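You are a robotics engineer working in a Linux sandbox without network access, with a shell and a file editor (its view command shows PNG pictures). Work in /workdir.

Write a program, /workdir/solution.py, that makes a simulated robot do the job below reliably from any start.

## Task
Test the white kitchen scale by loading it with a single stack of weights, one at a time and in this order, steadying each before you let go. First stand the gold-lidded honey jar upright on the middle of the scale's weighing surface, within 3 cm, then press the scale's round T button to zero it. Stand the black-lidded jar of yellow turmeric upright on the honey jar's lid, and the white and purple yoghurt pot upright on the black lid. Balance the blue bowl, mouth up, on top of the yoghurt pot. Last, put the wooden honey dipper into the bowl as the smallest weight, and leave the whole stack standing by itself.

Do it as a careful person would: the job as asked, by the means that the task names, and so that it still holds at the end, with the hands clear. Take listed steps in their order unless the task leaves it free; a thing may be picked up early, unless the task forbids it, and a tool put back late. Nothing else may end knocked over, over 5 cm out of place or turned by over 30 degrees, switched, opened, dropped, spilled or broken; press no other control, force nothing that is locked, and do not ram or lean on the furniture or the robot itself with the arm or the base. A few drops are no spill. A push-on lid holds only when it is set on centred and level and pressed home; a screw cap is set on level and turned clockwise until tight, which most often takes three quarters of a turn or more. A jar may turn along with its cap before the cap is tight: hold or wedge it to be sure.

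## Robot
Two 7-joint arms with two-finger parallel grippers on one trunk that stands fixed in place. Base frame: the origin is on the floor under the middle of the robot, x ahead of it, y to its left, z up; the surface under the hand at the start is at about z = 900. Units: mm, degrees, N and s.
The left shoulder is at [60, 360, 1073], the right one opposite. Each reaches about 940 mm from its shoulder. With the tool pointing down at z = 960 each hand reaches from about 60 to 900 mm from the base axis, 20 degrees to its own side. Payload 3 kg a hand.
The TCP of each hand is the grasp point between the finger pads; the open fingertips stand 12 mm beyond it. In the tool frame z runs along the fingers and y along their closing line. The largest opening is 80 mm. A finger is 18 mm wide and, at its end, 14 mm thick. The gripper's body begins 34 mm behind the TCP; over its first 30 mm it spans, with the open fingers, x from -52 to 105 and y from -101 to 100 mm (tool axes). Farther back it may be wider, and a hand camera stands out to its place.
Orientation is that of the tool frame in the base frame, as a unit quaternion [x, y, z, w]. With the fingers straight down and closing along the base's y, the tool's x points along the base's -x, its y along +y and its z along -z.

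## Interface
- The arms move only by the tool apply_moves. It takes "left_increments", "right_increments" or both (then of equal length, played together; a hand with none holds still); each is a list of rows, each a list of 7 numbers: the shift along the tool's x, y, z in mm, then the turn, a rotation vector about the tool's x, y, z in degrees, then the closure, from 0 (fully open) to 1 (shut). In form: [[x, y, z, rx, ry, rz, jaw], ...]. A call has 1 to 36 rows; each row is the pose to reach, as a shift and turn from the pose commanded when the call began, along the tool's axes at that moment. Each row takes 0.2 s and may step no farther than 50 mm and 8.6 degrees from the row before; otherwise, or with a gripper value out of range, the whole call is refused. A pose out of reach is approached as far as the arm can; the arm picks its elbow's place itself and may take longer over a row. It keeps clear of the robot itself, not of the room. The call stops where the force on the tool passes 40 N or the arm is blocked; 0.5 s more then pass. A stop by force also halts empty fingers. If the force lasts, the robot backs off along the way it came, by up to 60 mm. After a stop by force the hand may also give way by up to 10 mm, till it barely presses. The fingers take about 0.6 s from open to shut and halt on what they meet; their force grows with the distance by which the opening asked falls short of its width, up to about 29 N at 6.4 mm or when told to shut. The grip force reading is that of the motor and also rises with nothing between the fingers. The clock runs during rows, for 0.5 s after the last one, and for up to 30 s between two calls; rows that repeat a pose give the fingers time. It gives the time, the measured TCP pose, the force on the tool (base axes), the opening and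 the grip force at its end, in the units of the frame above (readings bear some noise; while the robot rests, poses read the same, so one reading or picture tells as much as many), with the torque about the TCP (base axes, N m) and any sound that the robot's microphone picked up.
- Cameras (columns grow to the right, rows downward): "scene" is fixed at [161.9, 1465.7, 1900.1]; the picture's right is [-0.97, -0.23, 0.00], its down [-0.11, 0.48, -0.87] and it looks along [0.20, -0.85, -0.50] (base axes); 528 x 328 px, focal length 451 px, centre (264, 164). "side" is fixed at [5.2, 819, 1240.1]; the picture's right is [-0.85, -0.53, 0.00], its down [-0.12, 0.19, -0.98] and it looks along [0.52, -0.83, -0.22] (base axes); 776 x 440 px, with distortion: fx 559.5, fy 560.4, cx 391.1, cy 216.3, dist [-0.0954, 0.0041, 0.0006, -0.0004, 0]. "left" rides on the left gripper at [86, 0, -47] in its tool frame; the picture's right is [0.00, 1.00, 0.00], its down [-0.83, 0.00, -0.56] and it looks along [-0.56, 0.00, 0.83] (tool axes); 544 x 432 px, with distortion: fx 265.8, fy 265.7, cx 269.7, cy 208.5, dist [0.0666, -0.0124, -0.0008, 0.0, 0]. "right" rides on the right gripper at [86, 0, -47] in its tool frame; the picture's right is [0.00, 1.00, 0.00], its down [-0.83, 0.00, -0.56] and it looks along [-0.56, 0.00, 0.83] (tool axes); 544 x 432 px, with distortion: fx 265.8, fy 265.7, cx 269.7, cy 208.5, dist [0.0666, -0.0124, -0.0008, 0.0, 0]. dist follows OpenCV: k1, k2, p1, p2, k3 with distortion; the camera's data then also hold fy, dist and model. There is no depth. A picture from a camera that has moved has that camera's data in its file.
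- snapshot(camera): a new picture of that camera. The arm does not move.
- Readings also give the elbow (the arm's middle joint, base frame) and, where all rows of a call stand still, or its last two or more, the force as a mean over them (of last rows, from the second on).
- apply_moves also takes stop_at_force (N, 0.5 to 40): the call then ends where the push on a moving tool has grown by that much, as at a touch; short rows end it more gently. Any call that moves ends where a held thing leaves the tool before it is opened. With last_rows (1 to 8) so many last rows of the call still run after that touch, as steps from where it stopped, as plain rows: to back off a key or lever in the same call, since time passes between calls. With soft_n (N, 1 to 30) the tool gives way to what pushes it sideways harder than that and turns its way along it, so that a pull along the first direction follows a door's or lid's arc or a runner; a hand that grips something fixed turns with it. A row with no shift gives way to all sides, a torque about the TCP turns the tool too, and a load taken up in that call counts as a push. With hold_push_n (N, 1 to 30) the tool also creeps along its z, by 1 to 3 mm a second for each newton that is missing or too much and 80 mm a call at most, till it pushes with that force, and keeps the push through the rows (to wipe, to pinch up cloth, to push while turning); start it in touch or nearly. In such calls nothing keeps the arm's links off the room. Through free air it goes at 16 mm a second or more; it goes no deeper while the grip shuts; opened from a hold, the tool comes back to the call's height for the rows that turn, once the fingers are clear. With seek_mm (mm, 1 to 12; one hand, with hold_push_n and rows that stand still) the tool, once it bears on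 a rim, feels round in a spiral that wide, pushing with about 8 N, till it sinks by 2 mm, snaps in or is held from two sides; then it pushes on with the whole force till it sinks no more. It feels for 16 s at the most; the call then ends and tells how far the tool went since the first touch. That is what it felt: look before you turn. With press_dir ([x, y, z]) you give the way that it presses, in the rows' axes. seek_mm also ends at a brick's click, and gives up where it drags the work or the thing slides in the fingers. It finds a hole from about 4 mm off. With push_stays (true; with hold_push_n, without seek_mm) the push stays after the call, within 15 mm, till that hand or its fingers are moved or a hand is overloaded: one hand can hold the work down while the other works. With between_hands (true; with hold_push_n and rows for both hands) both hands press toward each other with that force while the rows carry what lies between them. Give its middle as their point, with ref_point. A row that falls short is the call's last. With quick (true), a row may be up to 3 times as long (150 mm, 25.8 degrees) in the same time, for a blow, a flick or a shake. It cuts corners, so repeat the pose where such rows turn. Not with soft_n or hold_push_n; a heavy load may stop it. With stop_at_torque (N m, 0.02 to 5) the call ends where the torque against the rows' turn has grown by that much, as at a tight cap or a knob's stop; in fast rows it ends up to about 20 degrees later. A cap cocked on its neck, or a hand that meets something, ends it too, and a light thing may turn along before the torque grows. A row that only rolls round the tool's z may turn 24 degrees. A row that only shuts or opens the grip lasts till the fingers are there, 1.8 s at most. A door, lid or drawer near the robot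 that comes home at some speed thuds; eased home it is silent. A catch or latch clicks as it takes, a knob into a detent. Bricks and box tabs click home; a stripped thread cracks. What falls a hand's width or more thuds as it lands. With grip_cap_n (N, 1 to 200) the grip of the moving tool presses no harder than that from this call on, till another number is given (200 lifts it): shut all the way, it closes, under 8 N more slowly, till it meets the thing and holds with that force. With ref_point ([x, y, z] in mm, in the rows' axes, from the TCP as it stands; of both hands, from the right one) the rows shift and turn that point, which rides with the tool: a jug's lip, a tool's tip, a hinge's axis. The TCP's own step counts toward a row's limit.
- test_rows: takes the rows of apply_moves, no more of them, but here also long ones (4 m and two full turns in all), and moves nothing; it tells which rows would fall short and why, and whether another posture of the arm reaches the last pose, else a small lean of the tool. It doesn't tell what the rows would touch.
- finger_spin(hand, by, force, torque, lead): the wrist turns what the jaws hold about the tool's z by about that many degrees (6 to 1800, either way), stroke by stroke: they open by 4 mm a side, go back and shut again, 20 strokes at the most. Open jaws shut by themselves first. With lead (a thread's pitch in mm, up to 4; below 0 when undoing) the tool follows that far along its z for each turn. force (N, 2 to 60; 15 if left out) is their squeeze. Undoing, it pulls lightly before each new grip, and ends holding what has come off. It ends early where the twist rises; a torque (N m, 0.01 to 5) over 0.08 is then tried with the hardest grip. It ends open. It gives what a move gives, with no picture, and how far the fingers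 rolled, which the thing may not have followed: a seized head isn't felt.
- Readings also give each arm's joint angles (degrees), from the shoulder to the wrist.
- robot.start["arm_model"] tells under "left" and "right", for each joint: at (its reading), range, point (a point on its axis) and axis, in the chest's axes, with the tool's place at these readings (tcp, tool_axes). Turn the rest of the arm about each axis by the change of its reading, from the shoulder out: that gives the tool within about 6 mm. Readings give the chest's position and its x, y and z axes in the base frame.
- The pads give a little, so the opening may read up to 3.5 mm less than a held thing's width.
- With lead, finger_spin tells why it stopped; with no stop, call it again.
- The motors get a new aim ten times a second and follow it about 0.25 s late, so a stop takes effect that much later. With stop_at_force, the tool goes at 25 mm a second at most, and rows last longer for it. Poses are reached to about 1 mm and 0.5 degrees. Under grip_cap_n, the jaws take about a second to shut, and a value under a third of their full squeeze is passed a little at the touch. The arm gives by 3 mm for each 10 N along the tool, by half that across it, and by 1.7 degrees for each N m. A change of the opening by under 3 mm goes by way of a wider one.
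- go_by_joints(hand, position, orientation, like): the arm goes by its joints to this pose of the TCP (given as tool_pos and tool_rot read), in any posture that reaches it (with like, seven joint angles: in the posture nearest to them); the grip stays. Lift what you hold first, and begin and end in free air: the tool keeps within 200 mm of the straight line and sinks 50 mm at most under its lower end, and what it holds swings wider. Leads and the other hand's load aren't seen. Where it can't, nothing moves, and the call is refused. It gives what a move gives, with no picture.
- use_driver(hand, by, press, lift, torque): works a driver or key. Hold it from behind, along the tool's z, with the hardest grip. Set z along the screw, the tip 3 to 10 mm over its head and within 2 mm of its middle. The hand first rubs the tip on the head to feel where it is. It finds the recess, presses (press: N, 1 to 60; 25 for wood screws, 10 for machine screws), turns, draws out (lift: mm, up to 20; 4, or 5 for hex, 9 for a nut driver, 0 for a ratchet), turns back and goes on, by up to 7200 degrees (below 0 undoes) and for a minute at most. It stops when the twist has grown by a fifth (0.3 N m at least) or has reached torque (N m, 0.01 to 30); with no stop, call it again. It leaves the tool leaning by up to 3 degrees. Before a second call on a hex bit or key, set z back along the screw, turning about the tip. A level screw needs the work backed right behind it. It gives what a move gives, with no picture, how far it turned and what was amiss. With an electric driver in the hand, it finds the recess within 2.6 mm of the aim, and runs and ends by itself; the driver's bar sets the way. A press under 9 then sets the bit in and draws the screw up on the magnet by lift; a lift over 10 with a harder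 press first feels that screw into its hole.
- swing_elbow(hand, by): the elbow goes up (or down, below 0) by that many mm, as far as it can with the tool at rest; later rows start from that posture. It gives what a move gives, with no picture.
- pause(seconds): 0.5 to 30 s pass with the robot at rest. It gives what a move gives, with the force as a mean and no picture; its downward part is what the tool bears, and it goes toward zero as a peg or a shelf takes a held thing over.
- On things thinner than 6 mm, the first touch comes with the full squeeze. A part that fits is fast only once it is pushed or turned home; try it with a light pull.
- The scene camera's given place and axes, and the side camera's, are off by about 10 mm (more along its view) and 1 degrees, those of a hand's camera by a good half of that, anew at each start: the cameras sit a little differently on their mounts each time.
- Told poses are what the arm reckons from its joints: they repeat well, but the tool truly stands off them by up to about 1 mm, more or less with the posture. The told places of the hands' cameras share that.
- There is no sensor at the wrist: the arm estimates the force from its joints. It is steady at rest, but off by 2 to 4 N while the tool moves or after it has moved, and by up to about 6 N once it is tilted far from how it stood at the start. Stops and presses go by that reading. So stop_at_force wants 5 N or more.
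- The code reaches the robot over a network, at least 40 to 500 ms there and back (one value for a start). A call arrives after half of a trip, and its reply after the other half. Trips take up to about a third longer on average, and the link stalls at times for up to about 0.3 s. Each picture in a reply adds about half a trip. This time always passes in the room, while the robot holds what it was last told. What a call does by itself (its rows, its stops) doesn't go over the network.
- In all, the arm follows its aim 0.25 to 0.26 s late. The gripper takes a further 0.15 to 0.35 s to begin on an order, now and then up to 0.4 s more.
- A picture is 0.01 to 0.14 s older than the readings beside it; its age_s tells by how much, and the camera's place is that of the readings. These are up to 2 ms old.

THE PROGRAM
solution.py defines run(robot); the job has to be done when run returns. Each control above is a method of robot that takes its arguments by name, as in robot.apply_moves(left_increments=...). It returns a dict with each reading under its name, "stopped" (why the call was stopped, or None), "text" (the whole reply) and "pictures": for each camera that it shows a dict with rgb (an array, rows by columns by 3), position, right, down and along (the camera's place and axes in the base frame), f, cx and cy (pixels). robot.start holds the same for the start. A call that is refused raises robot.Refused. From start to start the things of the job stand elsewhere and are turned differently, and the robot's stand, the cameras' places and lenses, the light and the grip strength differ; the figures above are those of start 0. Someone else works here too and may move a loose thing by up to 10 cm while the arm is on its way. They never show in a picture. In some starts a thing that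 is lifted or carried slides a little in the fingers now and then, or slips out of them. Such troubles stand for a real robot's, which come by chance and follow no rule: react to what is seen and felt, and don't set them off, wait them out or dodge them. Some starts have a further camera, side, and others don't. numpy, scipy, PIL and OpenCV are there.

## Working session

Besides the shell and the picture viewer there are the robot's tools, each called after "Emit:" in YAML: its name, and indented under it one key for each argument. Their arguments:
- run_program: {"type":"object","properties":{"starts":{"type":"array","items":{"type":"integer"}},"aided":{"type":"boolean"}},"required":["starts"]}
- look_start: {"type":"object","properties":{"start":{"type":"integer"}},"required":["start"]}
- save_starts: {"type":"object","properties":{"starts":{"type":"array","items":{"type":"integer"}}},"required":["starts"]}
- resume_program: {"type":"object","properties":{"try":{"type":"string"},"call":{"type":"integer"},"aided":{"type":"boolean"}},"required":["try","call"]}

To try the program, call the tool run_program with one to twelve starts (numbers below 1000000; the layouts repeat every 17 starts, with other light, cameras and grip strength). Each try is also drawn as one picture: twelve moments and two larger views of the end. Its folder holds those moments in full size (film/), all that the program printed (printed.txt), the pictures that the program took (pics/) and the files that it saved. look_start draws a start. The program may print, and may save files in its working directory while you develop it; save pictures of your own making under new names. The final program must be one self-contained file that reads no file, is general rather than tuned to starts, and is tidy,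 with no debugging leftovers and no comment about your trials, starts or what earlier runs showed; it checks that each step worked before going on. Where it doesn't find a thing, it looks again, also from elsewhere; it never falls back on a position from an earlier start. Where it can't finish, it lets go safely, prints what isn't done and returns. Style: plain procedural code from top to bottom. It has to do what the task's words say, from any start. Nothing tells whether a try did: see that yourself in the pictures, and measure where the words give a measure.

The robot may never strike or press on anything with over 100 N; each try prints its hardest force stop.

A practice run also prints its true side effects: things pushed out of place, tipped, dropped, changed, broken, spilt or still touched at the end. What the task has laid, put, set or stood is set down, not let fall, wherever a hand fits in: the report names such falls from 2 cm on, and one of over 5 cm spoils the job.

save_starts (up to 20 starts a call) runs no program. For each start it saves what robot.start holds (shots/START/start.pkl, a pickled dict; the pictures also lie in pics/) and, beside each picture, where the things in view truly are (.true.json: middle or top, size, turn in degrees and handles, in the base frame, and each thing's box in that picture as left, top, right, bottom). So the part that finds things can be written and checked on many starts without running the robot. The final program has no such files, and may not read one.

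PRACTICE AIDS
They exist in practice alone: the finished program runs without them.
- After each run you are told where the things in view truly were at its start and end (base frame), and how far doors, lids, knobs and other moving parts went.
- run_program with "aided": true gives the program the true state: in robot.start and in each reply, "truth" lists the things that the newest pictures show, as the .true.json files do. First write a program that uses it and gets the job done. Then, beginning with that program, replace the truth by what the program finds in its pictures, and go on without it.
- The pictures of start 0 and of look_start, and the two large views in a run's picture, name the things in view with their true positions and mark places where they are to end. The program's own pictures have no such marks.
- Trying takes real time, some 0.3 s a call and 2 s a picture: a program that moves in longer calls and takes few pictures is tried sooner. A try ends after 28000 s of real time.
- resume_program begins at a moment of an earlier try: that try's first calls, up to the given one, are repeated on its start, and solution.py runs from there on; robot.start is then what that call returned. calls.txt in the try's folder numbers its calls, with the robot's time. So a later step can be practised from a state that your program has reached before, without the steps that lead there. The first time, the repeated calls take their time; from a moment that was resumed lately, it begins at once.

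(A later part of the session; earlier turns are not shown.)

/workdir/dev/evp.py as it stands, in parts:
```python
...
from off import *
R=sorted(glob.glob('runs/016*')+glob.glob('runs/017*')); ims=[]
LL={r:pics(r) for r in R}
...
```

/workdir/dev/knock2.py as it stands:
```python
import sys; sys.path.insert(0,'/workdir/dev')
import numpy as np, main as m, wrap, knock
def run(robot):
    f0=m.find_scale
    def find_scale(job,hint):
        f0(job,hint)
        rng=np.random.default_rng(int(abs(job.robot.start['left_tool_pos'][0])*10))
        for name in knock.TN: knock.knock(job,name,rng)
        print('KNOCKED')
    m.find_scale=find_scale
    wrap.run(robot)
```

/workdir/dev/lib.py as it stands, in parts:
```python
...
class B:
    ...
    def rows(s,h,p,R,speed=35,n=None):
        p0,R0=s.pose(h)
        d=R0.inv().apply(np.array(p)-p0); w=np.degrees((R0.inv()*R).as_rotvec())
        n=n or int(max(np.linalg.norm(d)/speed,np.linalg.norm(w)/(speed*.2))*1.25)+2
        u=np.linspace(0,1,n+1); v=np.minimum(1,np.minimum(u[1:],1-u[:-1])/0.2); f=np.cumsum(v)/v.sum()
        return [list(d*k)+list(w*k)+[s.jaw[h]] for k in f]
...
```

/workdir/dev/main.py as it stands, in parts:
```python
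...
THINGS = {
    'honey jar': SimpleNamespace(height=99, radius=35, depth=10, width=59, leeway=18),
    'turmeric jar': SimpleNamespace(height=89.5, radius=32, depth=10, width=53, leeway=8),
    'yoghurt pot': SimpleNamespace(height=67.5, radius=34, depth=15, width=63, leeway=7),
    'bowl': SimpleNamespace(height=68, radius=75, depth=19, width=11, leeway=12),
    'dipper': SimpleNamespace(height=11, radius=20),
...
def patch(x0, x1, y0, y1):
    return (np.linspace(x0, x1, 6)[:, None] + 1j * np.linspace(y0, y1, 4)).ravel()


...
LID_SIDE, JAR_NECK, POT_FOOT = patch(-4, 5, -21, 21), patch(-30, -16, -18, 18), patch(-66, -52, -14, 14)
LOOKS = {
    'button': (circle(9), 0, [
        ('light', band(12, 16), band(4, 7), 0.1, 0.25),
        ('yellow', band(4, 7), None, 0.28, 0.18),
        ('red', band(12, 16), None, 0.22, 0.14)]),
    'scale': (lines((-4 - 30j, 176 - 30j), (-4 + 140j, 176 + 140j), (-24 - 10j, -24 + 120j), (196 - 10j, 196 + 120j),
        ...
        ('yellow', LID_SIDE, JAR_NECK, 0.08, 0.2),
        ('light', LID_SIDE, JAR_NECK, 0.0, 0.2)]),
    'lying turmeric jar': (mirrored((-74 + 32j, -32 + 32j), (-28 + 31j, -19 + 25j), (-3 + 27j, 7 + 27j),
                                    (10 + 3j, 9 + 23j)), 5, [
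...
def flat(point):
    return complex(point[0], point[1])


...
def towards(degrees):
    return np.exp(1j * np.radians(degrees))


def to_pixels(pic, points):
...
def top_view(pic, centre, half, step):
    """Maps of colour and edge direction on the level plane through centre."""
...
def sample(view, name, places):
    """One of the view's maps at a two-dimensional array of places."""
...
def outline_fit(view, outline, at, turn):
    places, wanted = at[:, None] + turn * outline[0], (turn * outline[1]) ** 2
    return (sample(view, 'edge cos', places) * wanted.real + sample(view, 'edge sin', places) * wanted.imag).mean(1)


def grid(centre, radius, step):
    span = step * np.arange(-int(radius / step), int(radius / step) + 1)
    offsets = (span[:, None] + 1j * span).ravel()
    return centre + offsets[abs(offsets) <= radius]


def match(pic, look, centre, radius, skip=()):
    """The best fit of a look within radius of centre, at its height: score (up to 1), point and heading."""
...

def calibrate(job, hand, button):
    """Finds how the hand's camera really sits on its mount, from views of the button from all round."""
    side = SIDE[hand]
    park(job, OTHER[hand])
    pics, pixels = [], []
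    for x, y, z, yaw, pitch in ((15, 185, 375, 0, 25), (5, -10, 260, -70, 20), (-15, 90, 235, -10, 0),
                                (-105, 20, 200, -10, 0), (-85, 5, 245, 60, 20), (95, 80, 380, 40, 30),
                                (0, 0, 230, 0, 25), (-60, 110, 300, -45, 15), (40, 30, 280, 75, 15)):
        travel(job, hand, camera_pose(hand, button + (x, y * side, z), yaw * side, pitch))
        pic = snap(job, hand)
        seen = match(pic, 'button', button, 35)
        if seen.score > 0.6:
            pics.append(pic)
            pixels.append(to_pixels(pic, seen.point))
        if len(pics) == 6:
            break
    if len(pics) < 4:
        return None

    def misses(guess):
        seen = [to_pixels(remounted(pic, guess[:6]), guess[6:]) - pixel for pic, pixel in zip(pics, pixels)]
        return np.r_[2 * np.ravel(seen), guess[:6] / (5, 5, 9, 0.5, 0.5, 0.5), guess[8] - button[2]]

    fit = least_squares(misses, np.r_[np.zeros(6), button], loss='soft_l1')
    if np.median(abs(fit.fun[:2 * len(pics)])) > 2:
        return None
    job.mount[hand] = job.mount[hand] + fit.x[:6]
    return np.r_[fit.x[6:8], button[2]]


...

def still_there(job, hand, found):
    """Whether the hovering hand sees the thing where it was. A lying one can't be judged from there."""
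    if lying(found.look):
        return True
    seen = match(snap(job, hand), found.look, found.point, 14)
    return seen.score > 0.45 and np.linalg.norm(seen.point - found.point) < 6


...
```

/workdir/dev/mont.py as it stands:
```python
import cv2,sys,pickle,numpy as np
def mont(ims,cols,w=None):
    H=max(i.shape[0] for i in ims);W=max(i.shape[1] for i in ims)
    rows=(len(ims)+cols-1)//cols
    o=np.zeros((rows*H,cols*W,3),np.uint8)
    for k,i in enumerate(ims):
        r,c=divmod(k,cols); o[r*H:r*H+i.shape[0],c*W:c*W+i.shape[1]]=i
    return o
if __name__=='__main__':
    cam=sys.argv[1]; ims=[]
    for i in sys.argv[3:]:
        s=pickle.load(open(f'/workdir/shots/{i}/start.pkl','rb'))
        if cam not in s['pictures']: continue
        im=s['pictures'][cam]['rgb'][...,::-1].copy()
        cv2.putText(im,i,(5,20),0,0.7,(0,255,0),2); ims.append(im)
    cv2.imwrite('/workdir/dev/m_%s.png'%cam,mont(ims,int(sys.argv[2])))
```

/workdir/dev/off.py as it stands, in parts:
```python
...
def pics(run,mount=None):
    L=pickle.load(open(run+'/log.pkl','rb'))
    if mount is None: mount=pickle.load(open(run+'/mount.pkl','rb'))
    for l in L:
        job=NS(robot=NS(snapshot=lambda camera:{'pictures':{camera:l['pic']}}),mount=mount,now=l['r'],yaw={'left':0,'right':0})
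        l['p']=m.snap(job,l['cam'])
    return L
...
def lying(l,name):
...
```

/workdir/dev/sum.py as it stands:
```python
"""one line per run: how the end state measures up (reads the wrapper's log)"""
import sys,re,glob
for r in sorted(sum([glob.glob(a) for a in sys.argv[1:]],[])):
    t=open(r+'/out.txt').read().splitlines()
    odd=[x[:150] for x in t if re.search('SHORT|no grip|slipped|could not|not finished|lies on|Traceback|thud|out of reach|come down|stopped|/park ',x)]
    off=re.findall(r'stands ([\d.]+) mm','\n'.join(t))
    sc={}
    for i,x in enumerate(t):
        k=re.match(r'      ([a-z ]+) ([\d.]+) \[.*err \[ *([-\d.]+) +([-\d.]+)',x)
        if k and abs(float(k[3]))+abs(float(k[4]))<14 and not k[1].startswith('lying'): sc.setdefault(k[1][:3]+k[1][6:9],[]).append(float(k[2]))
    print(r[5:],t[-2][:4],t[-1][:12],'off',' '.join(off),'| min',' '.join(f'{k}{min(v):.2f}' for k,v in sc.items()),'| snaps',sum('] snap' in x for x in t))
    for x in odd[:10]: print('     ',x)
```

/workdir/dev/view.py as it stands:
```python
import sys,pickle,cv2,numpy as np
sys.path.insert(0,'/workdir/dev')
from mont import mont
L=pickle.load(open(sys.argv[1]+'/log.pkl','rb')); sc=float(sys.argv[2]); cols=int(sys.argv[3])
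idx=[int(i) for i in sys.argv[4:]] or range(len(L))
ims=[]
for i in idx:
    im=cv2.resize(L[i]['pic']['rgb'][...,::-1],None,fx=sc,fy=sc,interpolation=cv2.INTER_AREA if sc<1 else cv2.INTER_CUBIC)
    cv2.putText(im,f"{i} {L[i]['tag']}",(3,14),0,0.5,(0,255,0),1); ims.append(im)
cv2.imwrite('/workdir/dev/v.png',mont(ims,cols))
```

```bash
cd /workdir; python3 dev/sum.py 'runs/025*'; echo; sed -n '/KNOCKED/,$p' runs/025_start141/out.txt | cut -c1-200 | head -60
```

```text
025_start140 done clock 526.4  off 0.8 0.3 2.2 2.1 | min but0.90 honjar0.00 turic 0.90 yogt p0.93 bow0.79 dip0.85 dip in0.63 | snaps 49
      the honey jar lies on its side; standing it up
      the turmeric jar lies on its side; standing it up
      [171] add_to_stack/stand_up/<genexpr>/glide left [400.9 423.9 982.1] w 0.0 F [0.5, 0.0, 0.5] stopped in row 9 (left hand): the held thing left the too
      the turmeric jar lies on its side; standing it up
      the yoghurt pot lies on its side; standing it up
025_start141 not  clock 260.9  off  | min but0.92 honjar0.96 turic 0.99 yogt p0.97 | snaps 40
      not finished: the honey jar was not found; still to be placed: honey jar, turmeric jar, yoghurt pot, bowl, dipper
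025_start142 done clock 515.0  off 1.0 1.2 2.0 3.1 | min but0.93 honjar0.00 turic 0.94 yogt p0.95 bow0.78 dip0.86 dip in0.61 | snaps 49
      the honey jar lies on its side; standing it up
      the turmeric jar lies on its side; standing it up
      the yoghurt pot lies on its side; standing it up
025_start143 done clock 547.6  off 2.6 0.5 0.4 5.0 | min but0.92 honjar0.00 turic 0.87 yogt p0.92 bow0.81 dip0.86 dip in0.73 | snaps 47
      [74] SHORT left [ 397.2  430.2  964.6 -134.    66.     0. ] -> [ 399.6  432.3  968.9 -134.6   60.8   -0.6]
      [77] SHORT left [ 397.2  430.2 1064.6 -134.    66.     0. ] -> [ 399.7  432.2  968.8 -134.5   60.8   -0.6]
      [103] SHORT left [ 399.7  432.2 1070.  -134.5   60.8   -0.6] -> [ 399.7  432.2  968.8 -134.5   60.8   -0.6]
      [104] measure/look_at/choose/park right [ 349.6 -400.1 1289.8] w 80.1 F [-0.4, 0.0, -0.8]  
      [117] glide left [357.1 223.8 974.2] w 14.0 F [-2.4, 1.3, 3.4] stopped in row 6 (left hand): the force on the tool passed its limit at 46 N (the readi
      the honey jar lies on its side; standing it up
      the turmeric jar lies on its side; standing it up
      [311] measure/look_at/choose/park right [ 350.4 -400.9 1290.1] w 80.1 F [-0.5, 0.0, -0.3]  
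025_start144 done clock 521.8  off 0.5 1.1 0.9 2.6 | min but0.94 honjar0.00 turic 0.39 yogt p0.28 bow0.83 dip0.83 dip in0.78 | snaps 49
      the honey jar lies on its side; standing it up
      the turmeric jar lies on its side; standing it up
      the yoghurt pot lies on its side; standing it up
025_start145 done clock 521.5  off 0.3 1.6 1.7 3.2 | min but0.89 honjar0.00 turic 0.76 yogt p0.95 bow0.74 dip0.83 dip in0.78 | snaps 49
      the honey jar lies on its side; standing it up
      [109] add_to_stack/stand_up/<genexpr>/glide right [ 426.1 -356.3  998.5] w 0.0 F [0.4, -0.3, -0.8] stopped in row 9 (right hand): the held thing left 
      the turmeric jar lies on its side; standing it up
      the yoghurt pot lies on its side; standing it up

KNOCKED
[94] snap #22 right search/measure/look_at/snap at [ 469.5 -158.2 1116.1]
      honey jar 0.00 [ 406.3 -177.2  999. ]  err [  0.3 -24.2] tilt 90
      lying honey jar 0.00 [ 406.2 -174.7  935. ] -0 err [  0.2 -21.7] tilt 90
[97] snap #23 right search/measure/look_at/snap at [ 439.5 -191.1 1123.9]
      honey jar 0.00 [ 402.  -175.7  999. ]  err [ -4.  -22.7] tilt 90
      lying honey jar 0.17 [ 410.3 -151.2  935. ] -87 err [4.3 1.8] tilt 90
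[100] snap #24 right locate/search/look_at/snap at [ 469.4 -159.1 1156.4]
      honey jar 0.00 [ 405.8 -177.2  999. ]  err [ -0.2 -24.2] tilt 90
      lying honey jar 0.07 [ 415.7 -151.1  935. ] -84 err [9.7 1.9] tilt 90
[103] snap #25 right locate/search/look_at/snap at [ 494.1 -273.1 1246.2]
      honey jar 0.00 [ 431.2 -277.1  999. ]  err [  25.2 -124.1] tilt 90
      lying honey jar 0.08 [ 429.3 -145.   935. ] -103 err [23.3  8. ] tilt 90
[106] snap #26 right locate/search/look_at/snap at [ 670.  -281.3 1249.4]
      honey jar 0.00 [ 683.1 -281.3  999. ]  err [ 277.1 -128.3] tilt 90
      lying honey jar 0.08 [ 924.7 -482.9  935. ] -158 err [ 518.7 -329.9] tilt 90
[109] snap #27 right locate/search/look_at/snap at [ 463.1 -239.7 1106. ]
      honey jar 0.00 [ 400. -250.  999.]  err [ -6. -97.] tilt 90
      lying honey jar 0.17 [ 414.9 -137.9  935. ] -110 err [ 8.9 15.1] tilt 90
[112] snap #28 right locate/search/look_at/snap at [ 458.4   25.5 1108.1]
      honey jar 0.27 [ 404.2 -127.8  999. ]  err [-1.8 25.2] tilt 90
      lying honey jar 0.00 [400.2  -3.2 935. ] 0 err [ -5.8 149.8] tilt 90
[116] snap #29 left locate/search/look_at/snap at [ 494.8  273.6 1247.4]
      honey jar 0.00 [425.3 279.3 999. ]  err [ 19.3 432.3] tilt 90
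      lying honey jar 0.47 [470.1 357.  935. ] -94 err [ 64.1 510. ] tilt 90
[120] snap #30 right locate/search/look_at/snap at [ 663.5 -242.8 1105.6]
      honey jar 0.00 [ 600.9 -245.4  999. ]  err [194.9 -92.4] tilt 90
      lying honey jar 0.00 [ 597.6 -248.3  935. ] -2 err [191.6 -95.3] tilt 90
[124] snap #31 left locate/search/look_at/snap at [ 669.2  281.5 1248.4]
      honey jar 0.00 [681.8 276.  999. ]  err [275.8 429. ] tilt 90
      lying honey jar 0.00 [680.4 276.8 935. ] 2 err [274.4 429.8] tilt 90
[127] snap #32 left locate/search/look_at/snap at [ 619.1   -4.7 1110.6]
      honey jar 0.00 [600.   0. 999.]  err [194. 153.] tilt 90
      lying honey jar 0.00 [598.7  -3.7 935. ] 1 err [192.7 149.3] tilt 90
[131] snap #33 right locate/search/look_at/snap at [ 772.2 -253.2 1107.8]
      honey jar 0.00 [ 795.7 -247.8  999. ]  err [389.7 -94.8] tilt 90
      lying honey jar 0.17 [ 965.2 -441.6  935. ] 53 err [ 559.2 -288.6] tilt 90
[135] snap #34 left locate/search/look_at/snap at [ 463.3  239.5 1106.6]
      honey jar 0.12 [449.4 322.1 999. ]  err [ 43.4 475.1] tilt 90
      lying honey jar 0.55 [465.3 369.3 935. ] -119 err [ 59.3 522.3] tilt 90
[138] snap #35 left search/measure/look_at/snap at [ 530.3  370.5 1115. ]
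      honey jar 0.00 [466.9 372.4 999. ]  err [ 60.9 525.4] tilt 90
      lying honey jar 0.00 [465.3 369.3 935. ] -0 err [ 59.3 522.3] tilt 90
[141] snap #36 left search/measure/look_at/snap at [ 493.5  393.5 1123.8]
      honey jar 0.00 [465.9 371.5 999. ]  err [ 59.9 524.5] tilt 90
      lying honey jar 0.20 [453.8 361.1 935. ] -134 err [ 47.8 514.1] tilt 90
      honey jar 0.12 [449.4 322.1 999. ]  err [ 43.4 475.1] tilt 90
      lying honey jar 0.30 [493.1 364.9 935. ] -82 err [ 87.1 517.9] tilt 90
[144] snap #37 left locate/search/look_at/snap at [ 729.7   15.4 1100.4]
      honey jar 0.00 [801.7   4.5 999. ]  err [395.7 157.5] tilt 90
      lying honey jar 0.00 [800.   0. 935.] -0 err [394. 153.] tilt 90
[147] snap #38 left locate/search/look_at/snap at [ 666.   244.2 1107.1]
      honey jar 0.00 [603.6 251.2 999. ]  err [197.6 404.2] tilt 90
      lying honey jar 0.00 [596.6 252.5 935. ] 1 err [190.6 405.5] tilt 90
[150] snap #39 left locate/search/look_at/snap at [ 771.7  252.7 1107.4]
      honey jar 0.00 [802.2 251.3 999. ]  err [396.2 404.3] tilt 90
      lying honey jar 0.00 [799.4 254.7 935. ] -5 err [393.4 407.7] tilt 90
not finished: the honey jar was not found; still to be placed: honey jar, turmeric jar, yoghurt pot, bowl, dipper
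clock 260.9 cpu 14.642337084
```

```bash
cd /workdir; grep -n -i "force\|blocked\|passes" runs/025_start143/out.txt | cut -c1-260 | head; grep -n "KNOCKED" runs/025_start143/out.txt
```

```text
60:[117] glide left [357.1 223.8 974.2] w 14.0 F [-2.4, 1.3, 3.4] stopped in row 6 (left hand): the force on the tool passed its limit at 46 N (the readings are from after the stop); the commanded 
62:KNOCKED
```

```bash
cd /workdir; python3 dev/view.py runs/025_start141 0.9 3 22 23 24 25 27 28
```

```text
(no output)
```

View /workdir/dev/v.png

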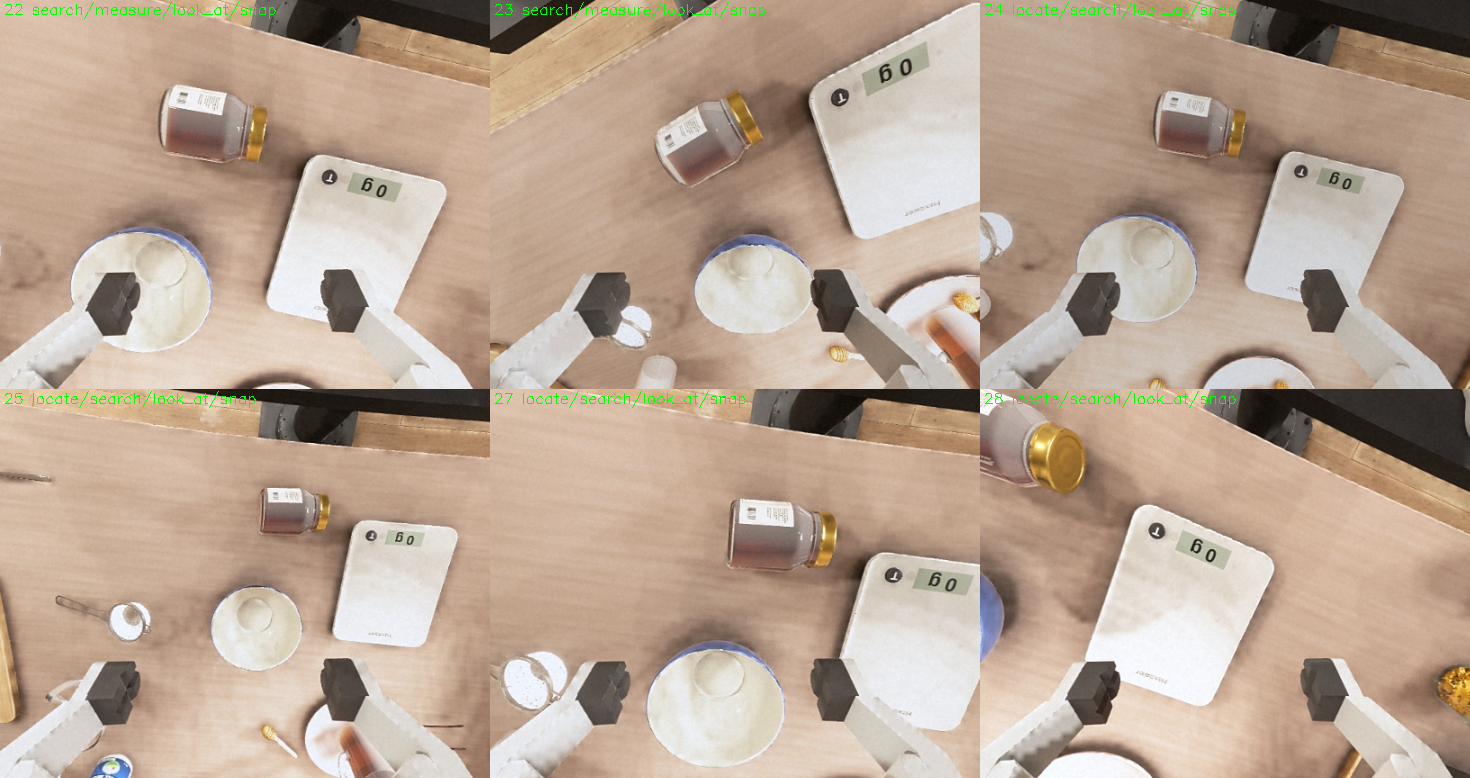

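```bash
cd /workdir; cat > dev/lyeval.py <<'E'
import sys,glob,os,pickle; sys.path.insert(0,'/workdir/dev')
from off import *
name=sys.argv[1]; look='lying '+name
outline,step,tests=m.LOOKS[look]
extra=eval(sys.argv[2],vars(m)) if len(sys.argv)>2 else []
Z={'left':np.zeros(6),'right':np.zeros(6)}
for run in sorted(glob.glob('runs/01[6-9]*')+glob.glob('runs/02[0-25]*')):
    if not os.path.exists(run+'/log.pkl'): continue
    L=pics(run,None if os.path.exists(run+'/mount.pkl') else Z); rows=[]
    for i,l in enumerate(L):
        y=lying(l,name)
        if not y: continue
        c,h=y; c=np.array([c[0],c[1],900+m.THINGS[name].radius])
        px=m.to_pixels(l['p'],c); d=np.linalg.norm(l['p']['position']-c)
        if not(60<px[0]<484 and 40<px[1]<300) or d>450 or d<170 or np.linalg.norm((l['p']['position']-c)[:2])>0.6*d: continue
        v=m.top_view(l['p'],c,160,1); best=(-1,)
        at=m.grid(m.flat(c),14 if h is not None else 45,1 if h is not None else 2)
        for a in (h+np.arange(-6,7,2) if h is not None else np.arange(0,360,4)):
            s=m.outline_fit(v,outline,at,m.towards(a))
            if s.max()>best[0]: best=(s.max(),at[s.argmax()],m.towards(a))
        s,p,t=best; vals=[]
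        for n,area,less,f,ps in tests+extra:
            x=m.sample(v,n,np.array([p+t*area])).mean()
            if less is not None: x-=m.sample(v,n,np.array([p+t*less])).mean()
            vals.append(x)
        rows.append([s]+vals)
    if rows: r=np.array(rows); print(run[5:],len(r),'min',r.min(0),'med',np.median(r,0))
print([(t[0],t[3],t[4]) for t in tests])
E
python3 dev/lyeval.py 'honey jar' "[('yellow',LID_SIDE,None,0,1),('yellow',LID_SIDE,patch(-70,-40,-20,20),0,1),('yellow',patch(-70,-40,-20,20),None,0,1),('yellow',LID_SIDE,patch(14,22,-20,20),0,1)]"; python3 dev/lyeval.py 'turmeric jar'; python3 dev/lyeval.py 'yoghurt pot'
```

```text
016_start120 6 min [0.65 0.24 0.25 0.36 0.36 0.26 0.08 0.27] med [0.85 0.27 0.28 0.41 0.38 0.29 0.09 0.28]
016_start123 6 min [0.64 0.26 0.28 0.33 0.37 0.27 0.08 0.25] med [0.78 0.26 0.28 0.46 0.38 0.29 0.1  0.25]
017_start104 5 min [0.76 0.27 0.25 0.46 0.35 0.27 0.07 0.22] med [0.83 0.28 0.28 0.47 0.39 0.3  0.09 0.26]
017_start120 6 min [0.63 0.25 0.26 0.31 0.36 0.26 0.08 0.27] med [0.85 0.29 0.29 0.37 0.38 0.29 0.09 0.29]
017_start139 5 min [0.83 0.28 0.25 0.25 0.36 0.35 0.01 0.23] med [0.87 0.29 0.3  0.27 0.39 0.36 0.02 0.26]
018_start120 4 min [0.74 0.22 0.12 0.51 0.32 0.21 0.1  0.21] med [0.84 0.3  0.28 0.67 0.39 0.28 0.11 0.3 ]
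019_start120 4 min [0.74 0.23 0.13 0.5  0.34 0.23 0.09 0.22] med [0.83 0.3  0.29 0.7  0.39 0.28 0.11 0.26]
020_start120 4 min [0.76 0.24 0.11 0.53 0.33 0.23 0.09 0.22] med [0.83 0.3  0.29 0.75 0.39 0.28 0.11 0.27]
025_start140 2 min [0.88 0.26 0.27 0.36 0.41 0.3  0.11 0.26] med [0.88 0.27 0.28 0.37 0.41 0.3  0.11 0.27]
025_start141 6 min [ 0.46  0.24  0.06 -0.29  0.34  0.3   0.04  0.22] med [ 0.81  0.3   0.34 -0.23  0.38  0.34  0.04  0.26]
025_start142 2 min [0.87 0.3  0.29 0.47 0.39 0.38 0.01 0.28] med [0.88 0.3  0.3  0.48 0.39 0.38 0.01 0.28]
025_start143 2 min [0.82 0.29 0.3  0.34 0.4  0.31 0.09 0.26] med [0.84 0.29 0.3  0.38 0.4  0.31 0.09 0.26]
025_start144 2 min [0.87 0.28 0.27 0.42 0.38 0.29 0.09 0.25] med [0.88 0.28 0.28 0.43 0.39 0.3  0.09 0.27]
025_start145 2 min [0.85 0.26 0.29 0.4  0.38 0.32 0.06 0.26] med [0.85 0.27 0.29 0.43 0.38 0.32 0.06 0.27]
[('yellow', 0.08, 0.18), ('yellow', 0.08, 0.2), ('light', 0.0, 0.2)]
017_start104 5 min [0.71 0.71 0.25 0.39] med [0.8  0.79 0.29 0.79]
017_start120 7 min [0.55 0.59 0.18 0.17] med [0.83 0.71 0.26 0.76]
017_start130 8 min [0.68 0.4  0.27 0.41] med [0.79 0.62 0.3  0.68]
017_start139 6 min [ 0.63  0.25  0.13 -0.31] med [0.79 1.05 0.18 0.85]
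018_start120 12 min [0.52 0.6  0.16 0.03] med [0.76 0.7  0.22 0.58]
019_start120 19 min [0.65 0.49 0.2  0.58] med [0.83 0.71 0.23 0.79]
020_start120 4 min [0.66 0.6  0.22 0.68] med [0.84 0.74 0.23 0.73]
022_start120 14 min [ 0.54 -0.41  0.04 -1.09] med [0.63 0.59 0.22 0.14]
025_start140 4 min [0.67 0.7  0.21 0.97] med [0.82 0.95 0.24 1.13]
025_start142 2 min [0.82 1.01 0.17 1.21] med [0.83 1.04 0.18 1.22]
025_start143 2 min [0.81 0.79 0.2  0.8 ] med [0.82 0.83 0.21 0.82]
025_start144 2 min [0.76 0.71 0.17 0.72] med [0.76 0.73 0.18 0.73]
025_start145 2 min [0.8  0.89 0.27 0.82] med [0.8  0.92 0.28 0.87]
[('light', 0.1, 0.3), ('yellow', 0.07, 0.15), ('light', 0.1, 0.3)]
016_start118 5 min [0.84 0.48 0.13 0.04] med [0.9  0.49 0.18 0.08]
016_start120 6 min [0.72 1.24 0.07 0.04] med [0.84 1.56 0.25 0.16]
016_start123 6 min [0.73 0.56 0.1  0.02] med [0.91 0.59 0.18 0.07]
017_start104 5 min [ 0.73 -0.01  0.17  0.06] med [0.87 0.58 0.23 0.12]
017_start120 5 min [0.82 1.17 0.08 0.05] med [0.85 1.57 0.3  0.21]
017_start130 6 min [ 0.63  0.81  0.05 -0.02] med [0.84 1.09 0.14 0.04]
017_start139 5 min [0.64 0.42 0.11 0.04] med [0.84 0.45 0.21 0.11]
018_start120 5 min [0.58 0.06 0.12 0.07] med [0.82 1.27 0.19 0.11]
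019_start120 6 min [0.54 0.09 0.09 0.02] med [0.81 1.56 0.16 0.1 ]
020_start120 5 min [0.6  0.07 0.09 0.05] med [0.85 1.55 0.17 0.14]
021_start120 6 min [ 0.58 -0.63  0.    0.03] med [ 0.61 -0.44  0.02  0.04]
025_start140 2 min [0.68 0.6  0.11 0.01] med [0.71 0.6  0.13 0.03]
025_start141 1 min [0.8  0.73 0.09 0.02] med [0.8  0.73 0.09 0.02]
025_start142 6 min [0.62 0.07 0.12 0.05] med [0.74 0.31 0.13 0.07]
025_start144 2 min [0.82 0.47 0.18 0.09] med [0.85 0.47 0.21 0.11]
025_start145 2 min [0.85 0.66 0.11 0.02] med [0.86 0.7  0.11 0.02]
[('white', 0.15, 0.35), ('purple', 0.06, 0.13), ('purple', 0.01, 0.045)]
```

```bash
cd /workdir; cat > dev/fpeval.py <<'E'
import sys,glob,os,pickle; sys.path.insert(0,'/workdir/dev')
from off import *
from multiprocessing import Pool
name='honey jar'; look='lying '+name
o,st,t=m.LOOKS[look]; BODY=m.patch(-70,-40,-20,20)
m.LOOKS['A']=(o,st,t)
m.LOOKS['B']=(o,st,t[:2]+[('yellow',m.LID_SIDE,BODY,0.1,0.2)])
m.LOOKS['C']=(o,st,t[:2]+[('yellow',m.LID_SIDE,BODY,0.1,0.2),('yellow',m.LID_SIDE,None,0.22,0.3)])
Z={'left':np.zeros(6),'right':np.zeros(6)}
def one(run):
    cv2.setNumThreads(1)
    L=pics(run,None if os.path.exists(run+'/mount.pkl') else Z); fp={k:(0,) for k in 'ABC'}; tp={k:[] for k in 'ABC'}
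    for i,l in enumerate(L):
        if 'calibrate' in l['tag'] or 'still_there' in l['tag']: continue
        p=l['p']; pos=p['position']; c=np.array([pos[0]+30,pos[1],935.]); y=lying(l,name)
        for k in 'ABC':
            f=m.match(p,k,c,0.8*(pos[2]-935))
            if y and np.linalg.norm(f.point[:2]-y[0][:2])<20: tp[k].append(f.score)
            elif f.score>fp[k][0]:
                near=min(l['truth'],key=lambda t:np.linalg.norm(np.array(t['centre'][:2])-f.point[:2]))['name']
                fp[k]=(round(float(f.score),2),i,near)
    return run[5:],fp,{k:round(float(np.median(v)),2) for k,v in tp.items() if v}
runs=[r for r in sorted(glob.glob('runs/017*')+glob.glob('runs/022*')+glob.glob('runs/025*')) if os.path.exists(r+'/log.pkl')]
for r in Pool(4).imap(one,runs): print(*r,flush=True)
E
nproc; timeout 560 python3 dev/fpeval.py
```

```text
2multiprocessing.pool.RemoteTraceback: 
"""
Traceback (most recent call last):
  File "/workdir/dev/fpeval.py", line 20, in one
    near=min(l['truth'],key=lambda t:np.linalg.norm(np.array(t['centre'][:2])-f.point[:2]))['name']
         ~~~^^^^^^^^^^^^^^^^^^^^^^^^^^^^^^^^^^^^^^^^^^^^^^^^^^^^^^^^^^^^^^^^^^^^^^^^^^^^^^^
  File "/workdir/dev/fpeval.py", line 20, in <lambda>
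    near=min(l['truth'],key=lambda t:np.linalg.norm(np.array(t['centre'][:2])-f.point[:2]))['name']
                                                             ~^^^^^^^^^^
KeyError: 'centre'
"""

The above exception was the direct cause of the following exception:

Traceback (most recent call last):
  File "/workdir/dev/fpeval.py", line 24, in <module>
    for r in Pool(4).imap(one,runs): print(*r,flush=True)
             ~~~~~~~~~~~~^^^^^^^^^^
KeyError: 'centre'
```

```bash
cd /workdir; sed -i "s/near=min(l\['truth'\],/near=min([t for t in l['truth'] if 'centre' in t] or [{'name':'-','centre':[0,0]}],/; s/Pool(4)/Pool(2)/" dev/fpeval.py; timeout 570 python3 dev/fpeval.py
```

```text
017_start104 {'A': (0.4, 0, 'turmeric jar'), 'B': (0.52, 39, 'turmeric jar'), 'C': (0.52, 39, 'turmeric jar')} {'A': 0.83, 'B': 0.83, 'C': 0.83}
017_start120 {'A': (0.47, 2, 'honey jar'), 'B': (0.47, 2, 'honey jar'), 'C': (0.47, 2, 'honey jar')} {'A': 0.84, 'B': 0.84, 'C': 0.84}
017_start130 {'A': (0.54, 25, 'honey jar'), 'B': (0.56, 39, 'honey jar'), 'C': (0.56, 39, 'honey jar')} {}
017_start139 {'A': (0.24, 3, 'honey jar'), 'B': (0.51, 27, 'turmeric jar'), 'C': (0.51, 27, 'turmeric jar')} {'A': 0.81, 'B': 0.81, 'C': 0.81}
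022_start100 {'A': (0.43, 29, 'honey jar'), 'B': (0.44, 29, 'honey jar'), 'C': (0.38, 24, 'top drawer unit drawer')} {}
022_start118 {'A': (0.59, 21, 'turmeric jar'), 'B': (0.59, 21, 'turmeric jar'), 'C': (0.59, 21, 'turmeric jar')} {}
022_start120 {'A': (0.49, 2, 'honey jar'), 'B': (0.6, 34, 'turmeric jar'), 'C': (0.6, 34, 'turmeric jar')} {}
022_start123 {'A': (0.44, 0, 'turmeric jar'), 'B': (0.52, 1, 'glass mug'), 'C': (0.43, 1, 'turmeric jar')} {}
022_start13 {'A': (0.37, 27, 'honey jar'), 'B': (0.4, 29, 'turmeric jar'), 'C': (0.35, 27, 'honey jar')} {}
022_start7 {'A': (0.24, 22, 'top drawer unit drawer'), 'B': (0.33, 26, 'dried flower'), 'C': (0.33, 23, 'top drawer unit drawer')} {}
025_start140 {'A': (0.36, 0, 'turmeric jar'), 'B': (0.39, 1, 'turmeric jar'), 'C': (0.32, 32, 'turmeric jar')} {'A': 0.84, 'B': 0.84, 'C': 0.84}
025_start141 {'A': (0.58, 34, 'turmeric jar'), 'B': (0.58, 34, 'turmeric jar'), 'C': (0.58, 34, 'turmeric jar')} {'A': 0.14, 'B': 0.83, 'C': 0.83}
025_start142 {'A': (0.3, 28, 'honey jar'), 'B': (0.41, 19, 'honey jar'), 'C': (0.41, 19, 'honey jar')} {'A': 0.83, 'B': 0.83, 'C': 0.83}
025_start143 {'A': (0.29, 28, 'top drawer unit drawer'), 'B': (0.39, 46, 'honey dipper'), 'C': (0.39, 46, 'honey dipper')} {'A': 0.83, 'B': 0.83, 'C': 0.83}
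025_start144 {'A': (0.34, 28, 'top drawer unit drawer'), 'B': (0.36, 27, 'top drawer unit drawer'), 'C': (0.36, 27, 'top drawer unit drawer')} {'A': 0.87, 'B': 0.87, 'C': 0.87}
025_start145 {'A': (0.26, 28, 'top drawer unit drawer'), 'B': (0.32, 28, 'top drawer unit drawer'), 'C': (0.32, 28, 'top drawer unit drawer')} {'A': 0.83, 'B': 0.83, 'C': 0.83}
```

```bash
cd /workdir; python3 - <<'E'
s=open('dev/main.py').read()
old="""        ('light', LID_SIDE, JAR_NECK, 0.0, 0.2)]),
"""
new="""        ('yellow', LID_SIDE, patch(-70, -40, -20, 20), 0.1, 0.2),
        ('yellow', LID_SIDE, None, 0.22, 0.3)]),
"""
assert old in s
open('dev/main.py','w').write(s.replace(old,new))
E
cat solution.py
```

```text
import sys; sys.path.insert(0,'/workdir/dev')
from knock2 import run
```

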